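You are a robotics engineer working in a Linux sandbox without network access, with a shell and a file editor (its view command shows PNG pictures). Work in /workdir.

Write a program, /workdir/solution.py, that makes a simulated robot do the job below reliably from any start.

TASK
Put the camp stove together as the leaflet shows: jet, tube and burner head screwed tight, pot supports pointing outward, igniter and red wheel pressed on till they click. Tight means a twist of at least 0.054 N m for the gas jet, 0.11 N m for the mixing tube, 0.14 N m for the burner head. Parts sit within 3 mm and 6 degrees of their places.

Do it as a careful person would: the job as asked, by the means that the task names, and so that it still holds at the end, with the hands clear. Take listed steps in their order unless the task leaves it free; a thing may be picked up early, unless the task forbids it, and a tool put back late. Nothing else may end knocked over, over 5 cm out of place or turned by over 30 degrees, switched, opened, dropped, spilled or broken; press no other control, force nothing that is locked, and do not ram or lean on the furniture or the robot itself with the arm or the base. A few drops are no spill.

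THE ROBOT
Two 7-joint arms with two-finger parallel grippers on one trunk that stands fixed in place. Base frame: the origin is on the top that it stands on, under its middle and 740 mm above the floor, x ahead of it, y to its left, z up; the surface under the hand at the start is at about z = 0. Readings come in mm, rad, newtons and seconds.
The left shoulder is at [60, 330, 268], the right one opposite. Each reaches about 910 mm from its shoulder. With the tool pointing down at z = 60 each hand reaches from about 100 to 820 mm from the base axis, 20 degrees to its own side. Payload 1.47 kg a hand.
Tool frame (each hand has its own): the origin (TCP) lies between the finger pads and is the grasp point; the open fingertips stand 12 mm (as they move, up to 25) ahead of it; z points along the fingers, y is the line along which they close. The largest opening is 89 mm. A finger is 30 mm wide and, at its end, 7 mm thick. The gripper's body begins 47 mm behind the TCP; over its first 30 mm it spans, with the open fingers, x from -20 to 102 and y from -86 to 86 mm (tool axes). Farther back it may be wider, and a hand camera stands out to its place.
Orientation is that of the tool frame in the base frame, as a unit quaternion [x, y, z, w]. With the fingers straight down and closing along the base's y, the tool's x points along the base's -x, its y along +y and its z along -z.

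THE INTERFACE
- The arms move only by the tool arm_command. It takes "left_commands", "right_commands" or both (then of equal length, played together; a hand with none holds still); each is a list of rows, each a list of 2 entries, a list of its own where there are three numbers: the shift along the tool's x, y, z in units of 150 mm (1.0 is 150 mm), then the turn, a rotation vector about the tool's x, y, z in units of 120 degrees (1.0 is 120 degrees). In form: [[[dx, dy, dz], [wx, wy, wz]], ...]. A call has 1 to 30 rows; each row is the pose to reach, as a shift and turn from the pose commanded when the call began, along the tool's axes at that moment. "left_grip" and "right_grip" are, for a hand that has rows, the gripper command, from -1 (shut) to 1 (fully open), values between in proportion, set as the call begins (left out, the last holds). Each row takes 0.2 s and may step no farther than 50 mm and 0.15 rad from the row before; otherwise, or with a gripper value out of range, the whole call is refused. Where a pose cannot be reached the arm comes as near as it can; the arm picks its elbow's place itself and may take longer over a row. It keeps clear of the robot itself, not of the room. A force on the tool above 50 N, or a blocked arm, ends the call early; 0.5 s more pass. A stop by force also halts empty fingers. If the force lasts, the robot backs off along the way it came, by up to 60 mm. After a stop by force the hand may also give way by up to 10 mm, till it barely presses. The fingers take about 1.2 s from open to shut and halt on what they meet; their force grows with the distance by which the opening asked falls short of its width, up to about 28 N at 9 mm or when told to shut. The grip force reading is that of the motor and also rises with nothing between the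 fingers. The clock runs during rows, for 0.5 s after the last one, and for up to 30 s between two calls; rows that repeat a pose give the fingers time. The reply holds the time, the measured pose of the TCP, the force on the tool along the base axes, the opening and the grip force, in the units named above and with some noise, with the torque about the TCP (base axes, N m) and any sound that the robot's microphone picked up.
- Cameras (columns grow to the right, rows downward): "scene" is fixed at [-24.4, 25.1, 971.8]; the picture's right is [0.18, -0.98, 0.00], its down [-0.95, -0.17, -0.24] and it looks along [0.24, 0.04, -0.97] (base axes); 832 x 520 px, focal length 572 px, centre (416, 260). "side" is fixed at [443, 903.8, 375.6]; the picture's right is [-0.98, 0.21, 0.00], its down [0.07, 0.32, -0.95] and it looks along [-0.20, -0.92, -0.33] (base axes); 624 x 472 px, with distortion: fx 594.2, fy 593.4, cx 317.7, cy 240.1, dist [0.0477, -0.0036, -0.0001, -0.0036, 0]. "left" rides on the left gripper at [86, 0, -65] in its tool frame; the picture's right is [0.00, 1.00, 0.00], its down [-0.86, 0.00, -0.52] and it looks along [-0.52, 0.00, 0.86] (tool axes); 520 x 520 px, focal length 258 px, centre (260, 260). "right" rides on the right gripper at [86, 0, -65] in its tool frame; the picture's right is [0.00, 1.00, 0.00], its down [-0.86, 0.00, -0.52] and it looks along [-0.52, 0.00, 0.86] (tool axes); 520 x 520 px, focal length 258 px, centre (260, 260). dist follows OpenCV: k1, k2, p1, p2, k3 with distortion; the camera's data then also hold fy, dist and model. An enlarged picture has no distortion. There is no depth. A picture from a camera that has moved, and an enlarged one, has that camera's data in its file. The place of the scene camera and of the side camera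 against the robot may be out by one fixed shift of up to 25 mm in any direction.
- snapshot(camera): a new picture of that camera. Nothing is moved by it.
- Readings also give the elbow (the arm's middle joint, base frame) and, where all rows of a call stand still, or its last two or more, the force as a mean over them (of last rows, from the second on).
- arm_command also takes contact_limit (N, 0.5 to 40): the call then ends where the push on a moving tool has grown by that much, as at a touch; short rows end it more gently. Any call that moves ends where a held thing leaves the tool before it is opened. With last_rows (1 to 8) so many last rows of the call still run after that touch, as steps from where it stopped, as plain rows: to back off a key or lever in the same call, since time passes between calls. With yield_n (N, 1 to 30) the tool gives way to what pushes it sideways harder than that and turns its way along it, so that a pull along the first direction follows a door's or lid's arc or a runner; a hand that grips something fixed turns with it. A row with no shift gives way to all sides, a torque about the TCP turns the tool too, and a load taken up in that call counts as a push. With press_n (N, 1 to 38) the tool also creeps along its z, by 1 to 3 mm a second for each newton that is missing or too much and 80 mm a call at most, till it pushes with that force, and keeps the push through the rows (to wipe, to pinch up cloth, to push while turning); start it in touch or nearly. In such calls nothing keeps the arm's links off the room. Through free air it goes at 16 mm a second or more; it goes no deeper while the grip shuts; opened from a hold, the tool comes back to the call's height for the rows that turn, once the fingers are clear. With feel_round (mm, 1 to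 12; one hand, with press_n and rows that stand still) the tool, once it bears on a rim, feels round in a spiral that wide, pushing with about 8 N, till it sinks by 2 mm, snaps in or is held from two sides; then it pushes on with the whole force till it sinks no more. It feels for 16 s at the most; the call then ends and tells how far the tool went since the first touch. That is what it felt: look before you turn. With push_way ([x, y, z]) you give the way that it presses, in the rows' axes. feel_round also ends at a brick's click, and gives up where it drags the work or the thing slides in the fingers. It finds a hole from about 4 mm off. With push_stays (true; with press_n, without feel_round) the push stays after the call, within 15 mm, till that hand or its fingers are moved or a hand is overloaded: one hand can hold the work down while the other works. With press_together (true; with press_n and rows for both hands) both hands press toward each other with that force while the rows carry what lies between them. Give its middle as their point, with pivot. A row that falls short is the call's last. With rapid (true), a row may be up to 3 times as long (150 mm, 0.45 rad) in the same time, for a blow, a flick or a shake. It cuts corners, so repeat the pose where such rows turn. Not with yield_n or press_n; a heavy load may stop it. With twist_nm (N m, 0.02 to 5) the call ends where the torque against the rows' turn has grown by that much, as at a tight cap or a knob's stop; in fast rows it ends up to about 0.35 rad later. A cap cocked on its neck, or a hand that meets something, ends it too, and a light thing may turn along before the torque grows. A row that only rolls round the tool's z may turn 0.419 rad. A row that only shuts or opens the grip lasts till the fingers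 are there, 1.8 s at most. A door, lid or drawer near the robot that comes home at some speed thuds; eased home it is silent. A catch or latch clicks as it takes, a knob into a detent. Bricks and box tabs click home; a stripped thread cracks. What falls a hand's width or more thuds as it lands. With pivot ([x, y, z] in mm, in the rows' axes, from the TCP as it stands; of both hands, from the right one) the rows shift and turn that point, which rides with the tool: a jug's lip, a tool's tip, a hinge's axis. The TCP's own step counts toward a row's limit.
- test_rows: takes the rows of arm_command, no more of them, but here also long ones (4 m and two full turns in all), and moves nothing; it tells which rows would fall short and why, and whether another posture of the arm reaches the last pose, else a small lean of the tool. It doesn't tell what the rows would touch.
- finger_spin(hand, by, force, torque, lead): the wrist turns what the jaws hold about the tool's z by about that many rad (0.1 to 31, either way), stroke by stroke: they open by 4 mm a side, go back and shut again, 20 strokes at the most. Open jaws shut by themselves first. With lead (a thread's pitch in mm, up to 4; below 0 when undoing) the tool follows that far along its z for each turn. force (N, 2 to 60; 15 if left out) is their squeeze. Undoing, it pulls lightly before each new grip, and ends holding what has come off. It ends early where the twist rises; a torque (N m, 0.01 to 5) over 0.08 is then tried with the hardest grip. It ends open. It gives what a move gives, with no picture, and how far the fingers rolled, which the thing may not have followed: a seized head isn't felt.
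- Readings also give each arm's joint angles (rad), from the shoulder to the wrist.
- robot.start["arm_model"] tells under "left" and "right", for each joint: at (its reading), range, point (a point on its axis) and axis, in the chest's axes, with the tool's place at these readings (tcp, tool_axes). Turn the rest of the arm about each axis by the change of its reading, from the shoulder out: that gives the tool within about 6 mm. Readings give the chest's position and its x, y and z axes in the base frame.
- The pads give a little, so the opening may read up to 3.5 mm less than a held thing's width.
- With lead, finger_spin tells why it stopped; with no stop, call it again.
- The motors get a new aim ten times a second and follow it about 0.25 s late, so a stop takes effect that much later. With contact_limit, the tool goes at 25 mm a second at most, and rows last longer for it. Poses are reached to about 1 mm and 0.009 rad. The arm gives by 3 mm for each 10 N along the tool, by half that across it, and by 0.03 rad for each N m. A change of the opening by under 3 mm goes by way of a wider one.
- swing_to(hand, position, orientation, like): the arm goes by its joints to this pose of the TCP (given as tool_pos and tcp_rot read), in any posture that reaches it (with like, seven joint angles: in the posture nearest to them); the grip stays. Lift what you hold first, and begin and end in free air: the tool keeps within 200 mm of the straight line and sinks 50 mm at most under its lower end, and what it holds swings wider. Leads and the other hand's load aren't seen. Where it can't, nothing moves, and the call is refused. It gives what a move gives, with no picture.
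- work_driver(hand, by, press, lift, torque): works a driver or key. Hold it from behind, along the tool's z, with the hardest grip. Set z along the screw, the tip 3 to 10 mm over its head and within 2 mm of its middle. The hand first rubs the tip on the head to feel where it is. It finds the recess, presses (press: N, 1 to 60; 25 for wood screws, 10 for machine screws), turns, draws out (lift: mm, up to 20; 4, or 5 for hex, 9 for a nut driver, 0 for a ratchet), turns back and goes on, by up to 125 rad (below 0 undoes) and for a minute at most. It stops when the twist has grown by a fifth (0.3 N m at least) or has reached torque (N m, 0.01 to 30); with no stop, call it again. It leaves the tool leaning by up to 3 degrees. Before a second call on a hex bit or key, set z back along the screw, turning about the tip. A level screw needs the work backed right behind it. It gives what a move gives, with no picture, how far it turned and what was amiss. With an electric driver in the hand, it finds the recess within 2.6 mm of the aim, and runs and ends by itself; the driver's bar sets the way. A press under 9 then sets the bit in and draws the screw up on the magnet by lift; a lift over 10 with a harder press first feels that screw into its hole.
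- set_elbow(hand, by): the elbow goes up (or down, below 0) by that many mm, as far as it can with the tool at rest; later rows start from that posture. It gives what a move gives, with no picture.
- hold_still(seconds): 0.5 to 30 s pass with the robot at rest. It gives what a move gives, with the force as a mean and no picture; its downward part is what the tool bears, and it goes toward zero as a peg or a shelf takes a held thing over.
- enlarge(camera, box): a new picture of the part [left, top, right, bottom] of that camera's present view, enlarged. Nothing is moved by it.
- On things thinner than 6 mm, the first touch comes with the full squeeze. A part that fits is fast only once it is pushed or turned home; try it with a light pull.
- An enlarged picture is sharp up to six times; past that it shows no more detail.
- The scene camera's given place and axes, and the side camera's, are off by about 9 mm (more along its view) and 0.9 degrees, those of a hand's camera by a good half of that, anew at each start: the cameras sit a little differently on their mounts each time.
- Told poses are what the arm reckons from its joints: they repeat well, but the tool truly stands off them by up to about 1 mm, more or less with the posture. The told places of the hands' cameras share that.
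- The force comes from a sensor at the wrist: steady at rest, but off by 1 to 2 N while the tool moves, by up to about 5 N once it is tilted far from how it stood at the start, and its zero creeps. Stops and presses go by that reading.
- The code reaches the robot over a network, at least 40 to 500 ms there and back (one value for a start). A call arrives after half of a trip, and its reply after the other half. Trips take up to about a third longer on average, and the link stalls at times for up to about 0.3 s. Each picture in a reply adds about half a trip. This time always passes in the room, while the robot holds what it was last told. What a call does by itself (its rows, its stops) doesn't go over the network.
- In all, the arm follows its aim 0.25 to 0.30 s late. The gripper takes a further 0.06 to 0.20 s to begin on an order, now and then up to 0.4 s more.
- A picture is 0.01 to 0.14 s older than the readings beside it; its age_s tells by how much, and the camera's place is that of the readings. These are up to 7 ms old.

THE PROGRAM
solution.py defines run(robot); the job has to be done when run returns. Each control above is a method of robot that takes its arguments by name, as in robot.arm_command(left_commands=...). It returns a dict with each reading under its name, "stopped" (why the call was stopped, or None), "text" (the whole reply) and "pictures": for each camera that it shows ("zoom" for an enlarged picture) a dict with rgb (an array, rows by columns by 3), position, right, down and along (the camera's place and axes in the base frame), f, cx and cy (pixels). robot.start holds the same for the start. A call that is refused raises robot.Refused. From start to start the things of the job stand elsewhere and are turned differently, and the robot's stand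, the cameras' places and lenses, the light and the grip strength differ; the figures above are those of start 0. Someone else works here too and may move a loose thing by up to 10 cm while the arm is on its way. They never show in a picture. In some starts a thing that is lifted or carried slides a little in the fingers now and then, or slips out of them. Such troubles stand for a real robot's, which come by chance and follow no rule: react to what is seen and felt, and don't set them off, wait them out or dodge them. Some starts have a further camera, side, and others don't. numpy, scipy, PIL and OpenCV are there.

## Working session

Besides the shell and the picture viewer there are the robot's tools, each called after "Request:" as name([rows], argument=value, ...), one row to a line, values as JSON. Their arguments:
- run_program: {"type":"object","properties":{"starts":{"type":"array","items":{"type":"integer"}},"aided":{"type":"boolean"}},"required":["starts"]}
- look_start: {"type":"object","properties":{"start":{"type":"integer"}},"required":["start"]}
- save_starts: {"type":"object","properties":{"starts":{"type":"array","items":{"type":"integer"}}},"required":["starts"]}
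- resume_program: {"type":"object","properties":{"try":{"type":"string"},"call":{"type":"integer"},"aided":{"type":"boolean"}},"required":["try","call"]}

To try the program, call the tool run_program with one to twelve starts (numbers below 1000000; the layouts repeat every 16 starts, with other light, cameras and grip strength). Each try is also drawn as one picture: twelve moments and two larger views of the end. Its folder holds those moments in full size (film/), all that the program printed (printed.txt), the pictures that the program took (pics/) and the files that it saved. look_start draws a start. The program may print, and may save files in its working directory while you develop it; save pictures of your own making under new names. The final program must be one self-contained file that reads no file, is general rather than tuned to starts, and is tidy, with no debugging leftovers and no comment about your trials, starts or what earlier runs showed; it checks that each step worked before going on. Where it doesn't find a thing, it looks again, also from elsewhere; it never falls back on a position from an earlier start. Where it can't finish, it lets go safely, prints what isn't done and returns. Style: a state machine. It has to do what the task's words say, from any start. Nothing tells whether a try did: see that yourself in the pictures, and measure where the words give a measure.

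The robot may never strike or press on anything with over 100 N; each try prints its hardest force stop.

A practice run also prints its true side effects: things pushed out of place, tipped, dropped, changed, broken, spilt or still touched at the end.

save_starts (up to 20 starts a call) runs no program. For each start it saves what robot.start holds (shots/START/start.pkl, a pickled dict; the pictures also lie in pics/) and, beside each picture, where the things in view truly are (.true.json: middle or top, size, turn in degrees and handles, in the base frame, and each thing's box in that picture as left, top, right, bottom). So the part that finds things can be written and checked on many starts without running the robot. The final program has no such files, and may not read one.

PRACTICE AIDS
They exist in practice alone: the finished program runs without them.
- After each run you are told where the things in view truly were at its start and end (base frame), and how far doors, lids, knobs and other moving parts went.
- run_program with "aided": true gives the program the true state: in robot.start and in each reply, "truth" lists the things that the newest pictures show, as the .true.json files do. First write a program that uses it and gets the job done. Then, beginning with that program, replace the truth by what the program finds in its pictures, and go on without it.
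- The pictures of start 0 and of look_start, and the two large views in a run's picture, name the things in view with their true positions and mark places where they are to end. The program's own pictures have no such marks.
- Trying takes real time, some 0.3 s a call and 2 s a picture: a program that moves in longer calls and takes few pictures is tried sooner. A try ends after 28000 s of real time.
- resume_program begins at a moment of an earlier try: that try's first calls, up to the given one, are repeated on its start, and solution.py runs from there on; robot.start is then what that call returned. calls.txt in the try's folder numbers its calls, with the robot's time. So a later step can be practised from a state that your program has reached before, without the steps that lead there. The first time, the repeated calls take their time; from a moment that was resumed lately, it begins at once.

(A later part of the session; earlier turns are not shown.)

```bash
cd /workdir; cat src/b_things.py src/d_find.py src/e_arm.py
```

```text
# ---------------------------------------------------------------- what the things look like and where they go

@dataclass(eq=False)
class Kind:
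    name: str
    solids: list
    colour: tuple = ()      # log red/green, log green/blue and log green, each less the table's
    slack: tuple = ()       # how far the colour may stray
    patch: tuple = ()       # inner radius, outer radius and height of the ring that shows the colour
    border: float = 0.0     # the radius from which the bare table shows
    length: float = 0.0     # half the length over which an oblong thing's patch is drawn out along its y
    period: float = 0.0     # the turn after which it looks the same; 0 for a round thing
    width: float = 0.0      # where it is gripped: the width, and the fingertips' height over its bottom
    hold: float = 0.0
    hold_x: float = 0.0
    seats: tuple = ()       # where it ends, in the stove's frame
    entry: float = 0.0      # the height in that frame at which its bottom meets its counterpart
    twist: float = 0.0      # the twist to which it is screwed
    clicks: bool = False
    tilts: tuple = ()       # the tilts, in degrees, at which it can come to rest after a fall
    spins: tuple = (30,) * 4    # and its turn about its own axis at each of them

    @cached_property
    def cloud(self):
        extent = np.ptp(surface_of(self.solids, 50), axis=0).max()
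        return surface_of(self.solids, np.clip(extent / 30, 3, 14))

    @cached_property
    def height(self):
        return self.cloud[:, 2].max()

    @cached_property
    def middle(self):
        return (self.cloud.min(0) + self.cloud.max(0)) / 2

    @cached_property
    def size(self):
        return np.ptp(self.cloud, axis=0).max()

    def resting(self, pose):
        """The pose raised or lowered till the thing touches the table."""
        return pose.moved(-UP * pose(self.cloud)[:, 2].min())

    def stances(self, spot, tilt, spin):
        """Its poses on the table, with its middle over a spot, at this tilt and in all directions."""
        gap = min(12 * DEG, 8 / self.size)
        poses = [Pose.turn(z=yaw) @ Pose.turn(y=tilt * DEG) @ Pose.turn(z=spin * DEG)
                 for yaw in np.arange(0, math.tau if tilt % 180 else max(self.period, gap) - 1e-6, gap)]
        return [self.resting(pose.moved(spot - pose(self.middle))) for pose in poses]

    def turns(self, gap):
        """Its differently looking turns about the upright."""
        return [Pose.turn(z=a) for a in np.arange(0, max(self.period, gap) - 1e-6, gap)]


def support_solids():
    teeth = [(36 - 2.65 * k, 92 - 1.4 * (k % 2)) for k in range(21)]
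    rim = [(-7, 0), (7, 0), (7, 66), (36, 82), *teeth, (-17, 82), (-7, 72.5)]
    lines = [((a[0], y, a[1]), (b[0], y, b[1])) for y in (-1.5, 1.5) for a, b in ring_of(rim)]
    lines += [((x, -1.5, z), (x, 1.5, z)) for x, z in rim]
    return [plate([(-7, 0), (7, 0), (7, 80), (-7, 80)], 3, lines),
            plate([(7, 66), (36, 82), (36, 90.6), (-17, 90.6), (-17, 82), (-7, 72.5)], 3, [])]


SOCKETS = tuple(Pose.turn(z=(45 + 90 * k) * DEG) @ Pose((55, 0, 12)) for k in range(4))
SLOTS = tuple(Pose((-9.5, 48 * (k - 1.5), 10)) for k in range(4))
STEM_WIDTH, HEAD_WIDTH = 14, 53
LEAN_IN_SLOT = Pose.turn(y=1.9 * DEG)

BASE = Kind("stove base", [
    Lathe([(0, 2.5), (74.87, 2.5), (74.87, 8.8), (71.95, 12), (0, 12)]),
    Lathe([(20, 12), (20, 14), (10.95, 14), (10.95, 25), (9.95, 26), (3.5, 26), (3.5, 33.3), (2.95, 34), (0, 34)],
          smooth=(0, 5, 6)),
    Lathe([(8.95, 12), (8.95, 15), (4, 15), (4, 28), (3, 29), (0, 29)], at=(-46, 0)),
    Lathe([(4, 21), (4, 32), (3, 33), (0, 33)], at=(92, 0)),
    box(70.4, 105.4, -11.7, 11.7, 2.6, 21),
    *(box(-11.5, 11.5, -6.1, 6.1, 0, 20, socket) for socket in SOCKETS),
    *(box(-1, 1, -1, 1, 0, 1, socket, ring_of(rectangle(-9, 9, -3.5, 3.5, 20))) for socket in SOCKETS)],
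    (0.48, 0.22, -0.4), (0.32, 0.55, 0.8), (30, 68, 12), 86, period=math.tau)
REST = Kind("slotted rest", [box(-36.8, 36.8, -94.3, 94.3, 0, 9.8),
                             *(box(-12, 12, -6.8, 6.8, 0, 17.7, slot) for slot in SLOTS)],
            (0.18, 0.05, -0.8), (0.15, 0.2, 0.5), (0, 32, 10), 46, length=58, period=math.tau)
PEG_BLOCK = Kind("peg block", [box(-22.5, 22.5, -22.5, 22.5, 0, 9), Lathe([(3, 9), (3, 21), (0, 21)])],
                 (0.18, 0.05, -0.65), (0.15, 0.2, 0.5), (6, 20, 9), 32, period=90 * DEG)
BOARD = [(-210, -96.5, 0), (210, -96.5, 0), (210, 55, 265), (-210, 55, 265)]
LEAFLET = Kind("leaflet", [Block(*([(x, -96.5, 0), (x, 96.5, 0), (x, 55, 265)] for x in (-210, 210)),
                                 lines=ring_of(BOARD))],
               (-0.11, -0.22, 0.2), (0.08, 0.12, 0.45), period=math.tau)

JET = Kind("gas jet", [Block(hexagon(8, 0), hexagon(8, 12)), Block(hexagon(5, 12), hexagon(3, 16))],
           (0.13, 0.65, -0.4), (0.15, 0.5, 0.9), (0, 6.5, 10), 12, period=60 * DEG,
           width=13.9, hold=3, seats=(Pose((0, 0, 26)),), entry=34, twist=0.10, tilts=(0, 90, 137))
TUBE = Kind("mixing tube", [Lathe([(0, 0), (14.5, 0), (14.5, 44), (13.5, 45), (10, 45), (10, 56), (9, 57), (6.85, 57),
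                                   (6.85, 1)], smooth=(8,))],
            (-0.09, -0.17, -0.3), (0.1, 0.15, 1.0), (0, 13, 50), 20,
            width=29, hold=20, seats=(Pose((0, 0, 14)),), entry=42, twist=0.19, tilts=(0, 90, 180))
COLLAR = Kind("air collar", [Lathe([(15.25, 0), (19.5, 0), (19.5, 16), (18.9, 16.6), (16.2, 16.6), (15.25, 15.6),
                                    (15.25, 0)], smooth=(2, 6))],
              (-0.58, -0.69, -0.7), (0.45, 0.3, 1.0), (15, 19, 14), 25,
              width=39, hold=5, seats=(Pose((0, 0, 14)),), entry=71, tilts=(0, 90))
GUARD = Kind("wind guard", [Lathe([(10.5, 0), (14, 0), (27.9, 4.4), (28.9, 13.4), (27.3, 13.4), (26, 5.6), (10.5, 2.4),
                                   (10.5, 0)], smooth=(1, 7))],
             (-0.13, -0.23, -0.2), (0.1, 0.15, 1.0), (13, 27, 7), 33,
             width=57.5, hold=2.5, seats=(Pose((0, 0, 59)),), entry=71, tilts=(0, 180))
HEAD = Kind("burner head", [Lathe([(0, 11), (10.3, 11), (10.3, 0), (13.9, 0), (13.9, 14), (20, 14), (20, 26),
                                   (15, 28.6), (8, 30.4), (0, 31)], smooth=(1, 7, 8))],
            (0.12, 0.4, -0.4), (0.12, 0.25, 0.8), (0, 18, 25), 27,
            width=40, hold=14.5, seats=(Pose((0, 0, 61)),), entry=71, twist=0.24, tilts=(0, 67, 90, 180))
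IGNITER = Kind("igniter", [Lathe([(0, 0), (9, 0), (9, 36), (7, 39), (3, 39), (3, 60), (0.7, 60), (0.7, 67), (0, 67)],
                                 smooth=(2, 6))],
               (-0.09, -0.18, -1.5), (0.2, 0.25, 0.8), (0, 8, 20), 16,
               width=18, hold=19, seats=(Pose((-46, 0, 15)),), entry=29, clicks=True, tilts=(0, 90))
SUPPORT = Kind("pot support", support_solids(), (-0.12, -0.26, 0.0), (0.1, 0.16, 1.2), period=math.tau,
               width=3, hold=73, hold_x=5, seats=SOCKETS, entry=32, tilts=(90, 90, 70.5, 83), spins=(90, -90, 0, 180))
WHEEL = Kind("valve wheel", [Lathe([(0, 11), (4.5, 11), (4.5, 0), (14.85, 0), (14.85, 15.1), (13.05, 17.5), (0, 17.5)],
                                   smooth=(1,))],
             (1.0, -0.09, -0.9), (0.5, 0.2, 0.8), (0, 13, 15), 20,
             width=29.7, hold=3, seats=(Pose((92, 0, 22.3)),), entry=33, clicks=True, tilts=(0, 90, 180))

FLAT_KINDS = (BASE, REST, PEG_BLOCK)     # a dropped part may lie on their first solid
ORDER = (JET, TUBE, COLLAR, GUARD, HEAD, IGNITER, SUPPORT, SUPPORT, SUPPORT, SUPPORT, WHEEL)


# ---------------------------------------------------------------- finding things on the table

@dataclass
class Sighting:
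    pose: Pose
    score: float


def table_grid(centre, radius, gap):
    steps = np.arange(-radius, radius + gap / 2, gap)
    x, y = np.meshgrid(centre[0] + steps, centre[1] + steps)
    return np.dstack([x, y, np.zeros_like(x)])


def colour_peaks(view, kind, area):
    """Places that show the kind's colour with bare table around, as (score, pose)."""
    inner, outer, height = kind.patch
    gap = max(2.0, outer / 7)
    grid = table_grid(*area, gap)
    match = view.likeness(kind.colour, kind.slack) * (1 - view.bare)
    inside = view.read(np.where(view.explained, 0, match), grid + UP * height, 0.1)
    around = view.read(np.where(view.explained, np.maximum(view.bare, 0.7), view.bare), grid + UP * height, 0.6)
    best, turned = np.zeros(inside.shape), np.zeros(inside.shape)
    for yaw in np.arange(0, math.pi, 12 * DEG) if kind.length else [0.0]:
        cells = table_grid((0, 0), math.ceil((kind.border + kind.length + 10) / gap) * gap, gap)
        x, y, _ = np.moveaxis(Pose.turn(z=-yaw)(cells), -1, 0)
        r = np.hypot(x, (np.abs(y) - kind.length).clip(0))
        means = [cv2.filter2D(image, -1, mask / mask.sum()) for image, mask in (
            (inside, (r >= inner) & (r <= outer)), (around, (r >= kind.border) & (r <= kind.border + 10)))]
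        score = means[0] * means[1] ** 3
        turned[score > best] = yaw
        best = np.maximum(best, score)
    return [(score, Pose.flat(*grid[k], turned[k])) for score, k in peaks(best, grid, kind.border + kind.length + 10)]


def peaks(scores, grid, apart, count=3):
    for _ in range(count):
        k = np.unravel_index(scores.argmax(), scores.shape)
        if scores[k] > 0.08:
            yield scores[k], k
        scores = np.where(np.linalg.norm(grid - grid[k], axis=-1) < apart, 0, scores)


def sightings(view, kind, area):
    found = []
    for score, place in colour_peaks(view, kind, area):
        if found and score < 0.4 * found[0].score:
            break
        turns = [Pose.turn(z=a * DEG) for a in (-8, -4, 0, 4, 8)] if kind.length else kind.turns(8 * DEG)
        radius = 5 + 0.1 * kind.border + 0.2 * kind.length
        spread = (8, 8, 6 * (kind is BASE), 0, 0, 0.3 * bool(kind.period))
        pose, quality = locate(kind.solids, [place @ turn for turn in turns], view, radius, spread, steps=6)
        found.append(Sighting(view.along_sight(pose, kind.middle, -pose.p[2]), math.sqrt(score) * quality))
    return found


def sightings_of_fallen(view, kind, area):
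    """The same for a part that may lie any way up, and on or against other things."""
    gap = 2.0
    grid = table_grid(*area, gap) + UP * max(kind.width / 2, 6)
    match = view.likeness(kind.colour, np.multiply(kind.slack, 1.6 if kind is SUPPORT else 1.3))
    match *= (1 - view.covered) * (1 - np.where(view.explained, view.likeness(REST.colour, REST.slack), view.bare))
    inside = view.read(match, grid)
    around = view.read(np.maximum(view.bare, view.explained * (1 - match)), grid, 0.8)
    scores = np.zeros(inside.shape)
    for tilt, spin in zip(kind.tilts, kind.spins):
        for stance in kind.stances(np.zeros(3), tilt, spin):
            shape, border = silhouette(stance(kind.cloud), gap)
            scores = np.maximum(scores, cv2.filter2D(inside, -1, shape) * cv2.filter2D(around, -1, border).clip(0) ** 3)
    found = []
    for score, k in peaks(scores, grid, kind.size / 2 + 10):
        if found and math.sqrt(score) < found[0].score:
            break
        pose, quality = fit_fallen(view, kind, grid[k], 8 + kind.size / 6)
        found.append(Sighting(pose, math.sqrt(score) * quality))
    return found


def silhouette(points, gap):
    """Filters that take the mean over a shape seen from above, and over a band around it."""
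    half = math.ceil((np.abs(points[:, :2]).max() + 16) / gap)
    outside = np.ones((2 * half + 1, 2 * half + 1), np.uint8)
    columns, rows = np.round(points[:, :2] / gap + half).astype(int).T
    outside[rows, columns] = 0
    distance = gap * cv2.distanceTransform(outside, cv2.DIST_L2, 3)
    return [mask / mask.sum() for mask in (distance == 0, (distance > 6) & (distance < 15))]


def fit_fallen(view, kind, spot, radius, blockers=()):
    """The pose and quality of the stance that fits best, on the table or on something flat."""
    fits = []
    for (tilt, spin), level in product(zip(kind.tilts, kind.spins), (0, 10)):
        stances = [stance.moved(UP * level) for stance in kind.stances(spot, tilt, spin)]
        spread = (5, 5, 5, 0.12, 0.12, 0.3 * bool(kind.period)) if spin % 180 else (3, 5, 5, 0.12, 0.01, 0.01)
        pose, quality = locate(kind.solids, stances, view, radius, spread, blockers, steps=8)
        fits.append((quality + 0.04 * ((tilt == 0) + (level == 0)), pose, quality))
    _, pose, quality = max(fits, key=lambda fit: fit[0])
    return (Pose.flat(*pose.p, pose.yaw) if pose.axis[2] > math.cos(6 * DEG) else pose), quality


def sight_leaflet(view):
    """The leaflet, told by paper just inside its board's outline and bare table just outside."""
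    paper = view.likeness(LEAFLET.colour, LEAFLET.slack) - view.bare
    left, right, _, top = np.array(BOARD, float)
    up = unit(top - left)
    rim = [(point, up) for point in ticks(left, right, 30)[1:-1]]
    rim += [(corner + up * height, unit(other - corner)) for corner, other in ((left, right), (right, left))
            for height in ticks(15, 200, 25)]
    points, inward = (np.array(values) for values in zip(*rim))
    grid = table_grid(*WORK_AREA, 12).reshape(-1, 3)
    fits = []
    for yaw in np.arange(0, math.tau, 3 * DEG):
        turn = Pose.turn(z=yaw)
        across, behind, _ = ((grid - WORK_AREA[0]) @ turn.R).T
        places = grid[(behind > 50) & (behind < 550) & (np.abs(across) < 400), None]
        score = np.mean(view.read(paper, places + turn(points + 12 * inward))
                        - view.read(paper, places + turn(points - 12 * inward)), 1) / 2
        fits.append(Sighting(turn.moved(places[score.argmax(), 0]), score.max()))
    best = max(fits, key=lambda fit: fit.score)
    best.pose, _ = locate(LEAFLET.solids, [best.pose @ Pose.turn(z=a * DEG) for a in (-2, 0, 2)], view, 12,
                          (10, 10, 0, 0, 0, 0.05), steps=6)
    return best


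# ---------------------------------------------------------------- one arm with its gripper and camera

FLIP = Pose.turn(x=math.pi)
FULL_OPENING = 88.9
STEEP = 40 * DEG        # a hand that leans by less counts as pointing down
CAMERA_TILT = math.atan2(0.5177, 0.8556)
CAMERA_MOUNT = Pose((86, 0, -65)) @ Pose.turn(y=-CAMERA_TILT) @ Pose.turn(z=90 * DEG)


class Blocked(Exception):
    """A move was refused, fell short or met something."""


class Struck(Blocked):
    """A move was stopped by a hard knock."""


class Lost(Exception):
    """The part is no longer in the fingers."""


def downward(point, yaw):
    return Pose.flat(*point, yaw) @ FLIP


def hand_yaw(tool):
    return bearing(tool.R[:, 1]) + 90 * DEG


def lean_of(tool):
    return angle_between(tool.axis, -UP)


def fingertips(opening):
    """How far ahead of the TCP the fingertips stand; they swing on links."""
    return math.sqrt(55 ** 2 - (opening / 2 - 9) ** 2) - 29.9


def hand_prisms(opening):
    """The room that the hand takes: rows of least and most x, least and most |y| and most z, open toward the wrist."""
    tip, side = fingertips(opening), opening / 2
    return np.array([(-15, 15, side, side + 8, tip), (-16, 16, side, side + 15, tip - 18),
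                     (-19, 19, side, side + 43, tip - 38), (-20, 20, 0, 45, -47), (-45, 45, 0, 66, -77),
                     (60, 104, 0, 18, -47), (-70, 70, 0, 70, -170)])


def hand_heights(tool, opening):
    """How high over the table each piece of a hand is, for a hand that leans about its y."""
    x0, x1, _, _, z1 = hand_prisms(opening).T
    return tool.p[2] + np.minimum(x0 * tool.R[2, 0], x1 * tool.R[2, 0]) + z1 * tool.R[2, 2]


def hand_gaps(tool, opening, cloud):
    """The distance between each piece of the hand at this pose and a cloud of points."""
    x, y, z = tool.inverse()(cloud).T
    x0, x1, y0, y1, z1 = hand_prisms(opening).T[..., None]
    outside = [np.maximum(x0 - x, x - x1), np.maximum(y0 - np.abs(y), np.abs(y) - y1), z - z1]
    return np.sqrt(sum(d.clip(0) ** 2 for d in outside).min(1, initial=60 ** 2))


class Arm:
    def __init__(self, robot, side, readings):
        self.robot, self.side, self.readings = robot, side, readings
        self.outward = 1 if side == "left" else -1
        self.shoulder = np.array(robot.start["arm_model"][side]["point"][0]) * (1, 1, 0)
        self.aim = self.pose
        self.mount = CAMERA_MOUNT
        self.load = None
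        self.sounds = ""
        self.squeezing = False
        self.park_at(self.polar(self.pose)[1] + self.outward * 25 * DEG)

    def park_at(self, azimuth):
        self.parking = self.at_polar(240, azimuth, 480, -self.outward * 90 * DEG)
        self.parked = False

    def park_away_from(self, point):
        while span(self.parking.p - point) < 240 and self.outward * self.polar(self.parking)[1] < 80 * DEG:
            self.park_at(self.polar(self.parking)[1] + self.outward * 10 * DEG)

    def reading(self, name):
        return self.readings[f"{self.side}_{name}"]

    @property
    def pose(self):
        return Pose(self.reading("tool_pos"), Rotation.from_quat(self.reading("tcp_rot")).as_matrix())

    @property
    def opening(self):
        return self.reading("gripper_width")

    @property
    def twist(self):
        """The torque against a clockwise turn of the hand that points down."""
        return self.reading("wrist_torque")[2]

    def polar(self, tool):
        """Radius, azimuth and height about the shoulder, and the hand's yaw from the azimuth."""
        offset = tool.p - self.shoulder
        return np.array([span(offset), bearing(offset), offset[2], wrap(hand_yaw(tool) - bearing(offset))])

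    def at_polar(self, radius, azimuth, height, roll):
        return downward(self.shoulder + heading(azimuth) * radius + UP * height, azimuth + roll)

    def posture(self, tool):
        """The joint angles with the elbow upright, and the distance from shoulder to wrist."""
        upper, fore = 297.7, 351.2
        flange = tool((0, 0, -247)) - self.shoulder - 268 * UP
        hinge = unit(np.cross(UP, flange))
        for _ in range(6):
            offset = unit(np.cross(tool.axis, hinge))
            wrist = flange - 76 * offset
            azimuth, stretch = bearing(wrist), np.linalg.norm(wrist)
            bend = math.acos(np.clip((stretch ** 2 - upper ** 2 - fore ** 2) / (2 * upper * fore), -1, 1))
            lift = angle_between(unit(wrist), UP) - math.atan2(fore * math.sin(bend), upper + fore * math.cos(bend))
            lift, bend = lift - 0.1773, bend + 0.3998
            across = heading(azimuth + 90 * DEG)
            forearm = heading(azimuth) * math.sin(lift + bend) + UP * math.cos(lift + bend)
            square = np.cross(forearm, tool.axis)
            hinge = unit(hinge * 0.2 + square * math.copysign(1, square @ across + 0.5))
        joints = [-azimuth, lift, 0, bend, -turn_about(forearm, across, hinge), turn_about(hinge, forearm, tool.axis),
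                  -turn_about(tool.axis, offset, tool.R[:, 0])]
        return np.multiply(joints, [self.outward, 1] * 3 + [self.outward]), stretch

    def reaches(self, tool):
        radius, _, _, roll = self.polar(tool)
        flange = span(tool((0, 0, -247)) - self.shoulder)
        if flange < (192 if abs(roll) < 135 * DEG else 215) or radius < min(145, 100 + abs(roll) / DEG):
            return False
        joints, stretch = self.posture(tool)
        return stretch <= 634 and (lean_of(tool) < STEEP or joints[5] > 45 * DEG and abs(joints[6]) < 168 * DEG)

    def call(self, control, **arguments):
        try:
            reply = getattr(self.robot, control)(**arguments)
        except self.robot.Refused as refusal:
            raise Blocked(f"{control} was refused: {refusal}")
        self.readings.update(reply)
        self.sounds += "".join(line for line in reply["text"].splitlines() if line.startswith("heard"))
        return reply["stopped"] or ""

    def distance_to(self, goal):
        return np.linalg.norm((goal.inverse() @ self.pose).vector() * (1, 1, 1, 70, 70, 70))

    def check_move(self, trouble):
        if self.distance_to(self.aim) > 3:
            self.aim = self.pose
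        if self.load and self.opening < 1:
            raise Lost(f"the {self.load.kind.name} has left the fingers")
        if trouble:
            raise (Struck if "passed its limit" in trouble else Blocked)(trouble)

    def follow(self, path, opening=None, **options):
        """Plays the poses as rows. Tells whether the touch or twist asked for in the options ended them."""
        if opening is not None:
            options[f"{self.side}_grip"] = float(np.clip(2 * opening / FULL_OPENING - 1, -1, 1))
        for first in range(0, len(path), 30):
            start, poses = self.aim, path[first:first + 30]
            steps = [(start.inverse() @ pose).vector() for pose in poses]
            rows = [[(step[:3] / 150).tolist(), (step[3:] / (120 * DEG)).tolist()] for step in steps]
            stop = self.call("arm_command", **{f"{self.side}_commands": rows}, **options)
            touched = "as much as was asked" in stop
            if touched:
                way = unit(poses[-1].p - start.p)
                self.aim = Pose(start.p + way * ((self.pose.p - start.p) @ way), self.pose.R)
            else:
                self.aim = self.pose if stop or "press_n" in options else poses[-1]
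            asked_for = touched or "torque grew" in stop
            self.check_move("" if asked_for else stop)
            if asked_for:
                return True
        return False

    def line(self, goal, step=45, **options):
        for tolerance in (3, 7):
            start = self.aim
            way = (start.inverse() @ goal).vector()
            count = max(1, math.ceil(max(np.linalg.norm(way[:3]) / step, np.linalg.norm(way[3:]) / 0.13)))
            touched = self.follow([start @ Pose.step(way * (k + 1) / count) for k in range(count)], **options)
            if touched or self.distance_to(goal) <= tolerance:
                return touched
        raise Blocked("the arm fell short")

    def roll(self, angle, step=0.41, pause=0, **options):
        """Turns about the tool's axis; clockwise from above is positive."""
        count = max(1, math.ceil(abs(angle) / step))
        turns = [0] * pause + [angle * (k + 1) / count for k in range(count)]
        return self.follow([self.aim @ Pose.turn(z=turn) for turn in turns], **options)

    def stay(self, rows=1, **options):
        self.follow([self.aim] * rows, **options)

    def set_fingers(self, opening):
        if opening > 0:
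            self.load = None
        self.stay(opening=opening)
        self.aim = self.pose if self.squeezing else self.aim
        self.squeezing = opening == 0

    def centre_on(self, point):
        """Takes out the sideways error with which the arm has come to rest over a point."""
        for _ in range(2):
            error = (point - self.pose.p) * (1, 1, 0)
            if span(error) < 0.5:
                break
            self.follow([self.aim.moved(error)] * 2)

    def swing(self, goal):
        """Close to its shoulder the arm only gets down with the elbow swung out, and that goes to one side alone."""
        like = self.posture(goal)[0].clip(-3, 3)
        like[2] = -60 * DEG * (self.posture(goal.at_height(30))[0][3] > 179 * DEG)
        self.parked = False
        stop = self.call("swing_to", hand=self.side, position=goal.p.tolist(),
                         orientation=Rotation.from_matrix(goal.R).as_quat().tolist(), like=like.tolist())
        self.aim = self.pose if stop else goal
        self.check_move(stop)

    def look(self, point, size):
        """A picture, from rest, of a patch of about this size around a point."""
        self.stay()
        camera = self.pose @ self.mount
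        x, y, depth = camera.inverse()(point)
        scale = 257.7 / max(depth, 20)
        half = int(np.clip(scale * size / 2, 44, 260))
        u, v = (int(np.clip(260 + scale * offset, half, 520 - half)) for offset in (x, y))
        reply = self.robot.enlarge(camera=self.side, box=[u - half, v - half, u + half, v + half])
        return View.of(reply["pictures"]["zoom"], camera)

    def fingers(self):
        """The fingers, as something that hides things from the camera."""
        tip, side = fingertips(self.opening), self.opening / 2
        return [box(-15.5, 15.5, y, y + 13, tip - 70, tip + 0.5) for y in (side, -side - 13)], self.pose

    def hand_clouds(self):
        tip, side = fingertips(self.opening), self.opening / 2
        return [self.pose(rectangle(-17, 17, y * side, y * (side + 14), tip + 2)
                          + rectangle(-22, 22, y * (side - 10), y * (side + 50), -47)) for y in (1, -1)] + [
            self.pose(rectangle(-45, 30, -90, 90, -47) + rectangle(-70, 30, -70, 70, -300))]
```

```bash
cd /workdir; cat dev/lg.sh dev/wrap.py dev/x5.py; ls runs | tail -15; ls runs/027_start3 | head -30
```

```text
#!/bin/bash
# lg.sh run from to : log lines between two call numbers, without the rest-before-look rows
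awk -v a=$2 -v b=$3 '{ if ($1 ~ /^[0-9]+$/) n=$1; if (n>=a && n<=b) print }' /workdir/runs/$1/log.txt | grep -v '(cpu' | grep -v 'arm_c comma=1 p=' | sed -e 's/arm_c comma=/n/' -e 's/stopped in row/STOP/' -e 's/(left hand): //; s/(right hand): //' -e 's/the force on the tool changed.*/touch/; s/the torque grew by.*/twist/' -e 's/  */ /g' -e 's/\[ /[/g' | cut -c1-${4:-190}


# ================= development logging (not part of the final program)
import builtins, time as _time, traceback as _tb
np.set_printoptions(precision=1, suppress=True, linewidth=220)
_LOG = open("log.txt", "w")
_S = dict(n=0, clock=0, truth=[], pic=0, job=None)
def _log(*a):
    builtins.print(*a, file=_LOG); _LOG.flush()
def print(*a):
    builtins.print(f"[{_S['n']}]", *a); _log("PRINT", *a)
class _Robot:
    def __init__(self, r):
        self._r = r; self.start = r.start; self.Refused = r.Refused; self.last = dict(r.start)
    def __getattr__(self, name):
        def call(**kw):
            if _S['n'] > _S.get('limit', 1300): raise RuntimeError("call limit")
            try:
                rep = getattr(self._r, name)(**kw)
            except self._r.Refused as e:
                _S['n'] += 1
                _log(f"  {_S['n']} {name} REFUSED {e} {kw if name!='arm_command' else ''}"); raise
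            _S['n'] += 1
            self.last.update(rep)
            if rep.get("truth"): _S['truth'] = rep["truth"]
            if name in ("enlarge", "snapshot"): return rep
            side = kw.get("hand") or ("left" if "left_commands" in kw else "right")
            g = lambda k: self.last[f"{side}_{k}"]
            R = Rotation.from_quat(g("tcp_rot")).as_matrix()
            opts = {k.replace(side + "_", ""): (len(v) if k.endswith("commands") else round(v, 2) if isinstance(v, float) else v) for k, v in kw.items() if k not in ("hand", "position", "orientation", "like")}
            heard = [l for l in rep["text"].splitlines() if l.startswith("heard")]
            _log(f"  {_S['n']} t={self.last['clock']:.0f} {side[0]} {name[:5]} {' '.join(f'{k[:5]}={v}' for k, v in opts.items())} p={np.array(g('tool_pos'))} yaw={math.degrees(bearing(R[:,0])):.0f} tilt={math.degrees(angle_between(R[:,2],-UP)):.1f} F={np.array(g('contact_force'))} Tz={g('wrist_torque')[2]:.3f} w={g('gripper_width')} j7={math.degrees(g('joint angles')[6]):.0f} j3={math.degrees(g('joint angles')[2]):.0f} {(rep['stopped'] or '')[:90]} {heard or ''}")
            return rep
        return call
def _wrap_state(name):
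    f = getattr(Job, name)
    def g(self):
        _log(f"== {name.upper()} {self.part.kind.name if self.part else ''} effort={self.effort}")
        t = _time.process_time()
        try:
            return f(self)
        finally:
            _log(f"   (cpu {_time.process_time()-t:.1f})")
    setattr(Job, name, g)
for _st in State:
    if hasattr(Job, _st.name.lower()): _wrap_state(_st.name.lower())
def _truth_for(kind, pose):
    ts = [t for t in _S['truth'] if t.get('name') == kind.name]
    if not ts: return ""
    mid = pose(kind.middle)
    t = min(ts, key=lambda t: np.linalg.norm(np.array(t.get('centre', t.get('top'))) - mid))
    return f" ERR={mid - np.array(t.get('centre', t.get('top')))}"
_KINDS = [BASE, REST, PEG_BLOCK, LEAFLET, *dict.fromkeys(ORDER)]
def _save(view, items, tag):
    im = view.rgb[..., ::-1].copy()
    for solids, pose, bl in items:
        for u in view.project(pose(outline(solids, pose, view, bl, 5)[0])):
            cv2.circle(im, (int(round(u[0])), int(round(u[1]))), 1, (0, 255, 0), -1)
    cv2.imwrite(f"ov_{_S['n']:03d}_{tag}.jpg", im, [cv2.IMWRITE_JPEG_QUALITY, 80])
_locate = locate
def locate(solids, poses, view, radius, spread, blockers=(), **kw):
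    pose, q = _locate(solids, poses, view, radius, spread, blockers, **kw)
    if kw.get("steps", 16) > 8:
        kind = next(k for k in _KINDS if k.solids is solids)
        _log(f"   [{_S['n']}] fit {kind.name} q={q:.2f} p={pose.p} yaw={pose.yaw/DEG:.1f} tilt={angle_between(pose.axis, UP)/DEG:.1f} moved={pose.p-poses[0].p}{_truth_for(kind, pose)}")
        _save(view, [(solids, pose, blockers)], kind.name.split()[-1])
    return pose, q
_update = Table.update
def _upd(self, view, area, only_missing=False):
    seen = _update(self, view, area, only_missing)
    _log(f"   [{_S['n']}] seen: " + "; ".join(f"{t.kind.name} {t.pose.p[:2]}{_truth_for(t.kind, t.pose)}" for t in seen), "| missing:", [t.kind.name for t in self.missing()])
    _save(view, [(t.kind.solids, t.pose, ()) for t in self.things if t.known], "table")
    return seen
Table.update = _upd
_plan_pick = Job.plan_pick
def _pp(self, parts):
    _plan_pick(self, parts)
    a, t = self.pick.arm, self.pick.tool
    r = a.polar(t)
    _log(f"   pick {self.part.kind.name} {a.side} cost={self.pick.cost:.1f} p={t.p} r={r[0]:.0f} roll={r[3]/DEG:.0f} lean={angle_between(t.axis,-UP)/DEG:.0f}")
Job.plan_pick = _pp
def run(robot):
    job = _S['job'] = Job(_Robot(robot))
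    try:
        job.run()
    except Exception:
        _log(_tb.format_exc()); builtins.print(_tb.format_exc())
    builtins.print("clock", job.robot.last["clock"], "calls", _S['n'])

def run(robot):
    job = _S['job'] = Job(_Robot(robot))
    rng = np.random.default_rng(int(abs(robot.start["left_tool_pos"][0]) * 10))
    try:
        state = State.SURVEY
        while state is not State.APPROACH:
            state = getattr(job, state.name.lower())()
        where = {(153, 100): "edge", (272, 40): "edge", (275, 114): "edge", (308, 76): "edge"}
        truth = next(t for t in robot.start["truth"] if t["name"] == "stove base")["centre"]
        mode = "edge" if any(abs(truth[0] - x) < 3 and abs(truth[1] - y) < 3 for x, y in where) else "rest" if int(truth[0]) % 2 else "base"
        print("mode", mode)
        for t in job.table.things:
            if t.kind in ORDER and t.kind is not SUPPORT: t.done = True
        while state is not State.CARRY:
            state = getattr(job, state.name.lower())()
        arm, part = job.arm, job.part
        for t in job.table.things:
            if t.kind is SUPPORT and t is not part and mode != 'rest': t.done = True
        things = np.vstack([t.cloud for t in job.table.things if t.known and t is not part])
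        spots = [s for s in table_grid(*WORK_AREA, 30).reshape(-1, 3) if 250 < span(s - arm.shoulder) < 520 and s[0] > 150
                 and np.linalg.norm((things - s)[:, :2], axis=1).min() > 90]
        spot = min(spots, key=lambda s: span(s - job.table.base.pose.p) + span(s - arm.aim.p))
        if mode == "base":
            spot = job.table.base.pose.p + unit((arm.aim.p - job.table.base.pose.p) * (1, 1, 0)) * rng.uniform(60, 100)
        if mode == "rest":
            arm.line(arm.aim.at_height(250)); spot = arm.aim.at_height(0).p
            way = unit((job.table.base.pose.p - spot) * (1, 1, 0))
            with suppress(Blocked): arm.line(arm.aim.moved(way * 30), step=10, opening=20)
        else:
            r, az, _, roll = arm.polar(Pose(spot, arm.aim.R))
            job.fly(arm, arm.at_polar(r, az, 135 if mode == "edge" else 240, rng.uniform(-2, 2)))
            with suppress(Blocked): arm.line(arm.aim @ Pose((0, 25, 0)), step=8, opening=30)
        arm.load = None; arm.squeezing = False; part.lose(); job.last_seen = spot
        job.get_clear(); arm.set_fingers(FULL_OPENING); job.look_around(spot, 200)
        job.inspect = lambda: State.DONE
        job.survey = job.next
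        job.run()
    except Exception:
        _log(_tb.format_exc()); builtins.print(_tb.format_exc())
    builtins.print("clock", job.robot.last["clock"], "calls", _S['n'])
_S['limit']=290
026_start6
026_start7
026_start8
027_start0
027_start1
027_start11
027_start12
027_start15
027_start2
027_start3
027_start4
027_start5
027_start7
027_start8
027_start9
calls.txt
film
film.png
log.txt
ov_003_table.jpg
ov_009_base.jpg
ov_012_base.jpg
ov_015_base.jpg
ov_023_base.jpg
ov_026_base.jpg
ov_029_base.jpg
ov_034_table.jpg
ov_037_rest.jpg
ov_039_support.jpg
ov_051_table.jpg
pics
printed.txt
solution.py
```

```bash
cd /workdir; for s in 3 7; do echo "#### $s"; bash dev/lg.sh 027_start$s 45 80 170; done
```

```text
#### 3
 45 t=70 r swing p=[340.3 -200.6 252. ] yaw=78 tilt=0.1 F=[0. -0.1 -0.7] Tz=-0.010 w=3.2 j7=-53 j3=-0 
 46 t=71 r n3 p=[339.9 -200.3 135. ] yaw=78 tilt=0.3 F=[0. -0.2 -0.3] Tz=-0.010 w=3.2 j7=-53 j3=-0 
 47 t=73 r n4 grip=-0.33 p=[364.4 -205.5 135. ] yaw=78 tilt=0.3 F=[0.4 -0.2 0. ] Tz=0.000 w=30.0 j7=-55 j3=-2 
 48 t=74 r n4 p=[364.4 -205.3 200.4] yaw=78 tilt=0.3 F=[-0.3 0.1 0.2] Tz=-0.010 w=30.0 j7=-55 j3=-1 
 49 t=76 r n1 grip=1.0 p=[364.5 -205.2 200.2] yaw=78 tilt=0.1 F=[0.2 0. -0.1] Tz=-0.020 w=88.8 j7=-55 j3=-1 
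 [51] seen: peg block [289.4 -88.9] ERR=[-0.6 -0.9 -0.5]; valve wheel [177. -278.5] ERR=[0. -1.5 -0.2]; pot support [232.8 -148.4] ERR=[26.4 37.4 -43.3] | missing: []
== NEXT pot support effort=1
== APPROACH pot support effort=2
PRINT approach: no grip on the pot support is within reach
== RECOVER pot support effort=13
== NEXT pot support effort=14
== APPROACH pot support effort=15
PRINT approach: no grip on the pot support is within reach
== RECOVER pot support effort=26
== NEXT pot support effort=27
== APPROACH pot support effort=28
PRINT approach: no grip on the pot support is within reach
== RECOVER pot support effort=39
== NEXT pot support effort=40
== APPROACH pot support effort=41
PRINT approach: no grip on the pot support is within reach
== RECOVER pot support effort=52
== NEXT pot support effort=53
== APPROACH pot support effort=54
PRINT approach: no grip on the pot support is within reach
 57 t=92 r swing p=[300.1 -340.2 480.1] yaw=87 tilt=0.5 F=[0.2 -0.4 -0.1] Tz=-0.020 w=88.8 j7=-90 j3=-0 
PRINT Not done: pot support
#### 7
 45 t=75 r swing p=[489.8 -139.7 252.4] yaw=71 tilt=0.2 F=[-0.4 0.5 -0.3] Tz=-0.010 w=2.8 j7=-47 j3=-3 
 46 t=76 r n3 p=[490.4 -140.1 135.4] yaw=71 tilt=0.2 F=[-0.1 0.4 0.6] Tz=0.000 w=3.6 j7=-48 j3=-3 
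 47 t=78 r n4 grip=-0.33 p=[514. -148.3 134.5] yaw=71 tilt=0.3 F=[0. 0.2 0.1] Tz=0.000 w=29.6 j7=-50 j3=-3 
 48 t=79 r n4 p=[513.6 -148.9 200.5] yaw=71 tilt=0.2 F=[0.3 0.3 0.2] Tz=-0.010 w=29.6 j7=-50 j3=-3 
 49 t=81 r n1 grip=1.0 p=[513.7 -148.7 200.4] yaw=71 tilt=0.2 F=[-0.1 0.2 -0.2] Tz=-0.010 w=88.8 j7=-50 j3=-3 
 [51] seen: peg block [339.4 -37.7] ERR=[-0.6 0.3 -0.5]; igniter [356.1 -249.9] ERR=[-1.8 -0.9 2.5] | missing: ['pot support']
== NEXT pot support effort=1
== SEARCH pot support effort=2
 52 t=92 r swing p=[297.5 -295.4 479.4] yaw=98 tilt=0.4 F=[0. 0.1 0. ] Tz=-0.010 w=88.8 j7=-91 j3=0 
 [53] seen: pot support [150.8 -339.9] ERR=[-97.7 -253.8 -43.3] | missing: []
== NEXT pot support effort=3
== APPROACH pot support effort=4
PRINT approach: no grip on the pot support is within reach
== RECOVER pot support effort=15
== NEXT pot support effort=16
== APPROACH pot support effort=17
PRINT approach: no grip on the pot support is within reach
== RECOVER pot support effort=28
== NEXT pot support effort=29
== APPROACH pot support effort=30
PRINT approach: no grip on the pot support is within reach
== RECOVER pot support effort=41
== NEXT pot support effort=42
== APPROACH pot support effort=43
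PRINT approach: no grip on the pot support is within reach
== RECOVER pot support effort=54
== NEXT pot support effort=55
== APPROACH pot support effort=56
PRINT approach: no grip on the pot support is within reach
PRINT Not done: pot support
```

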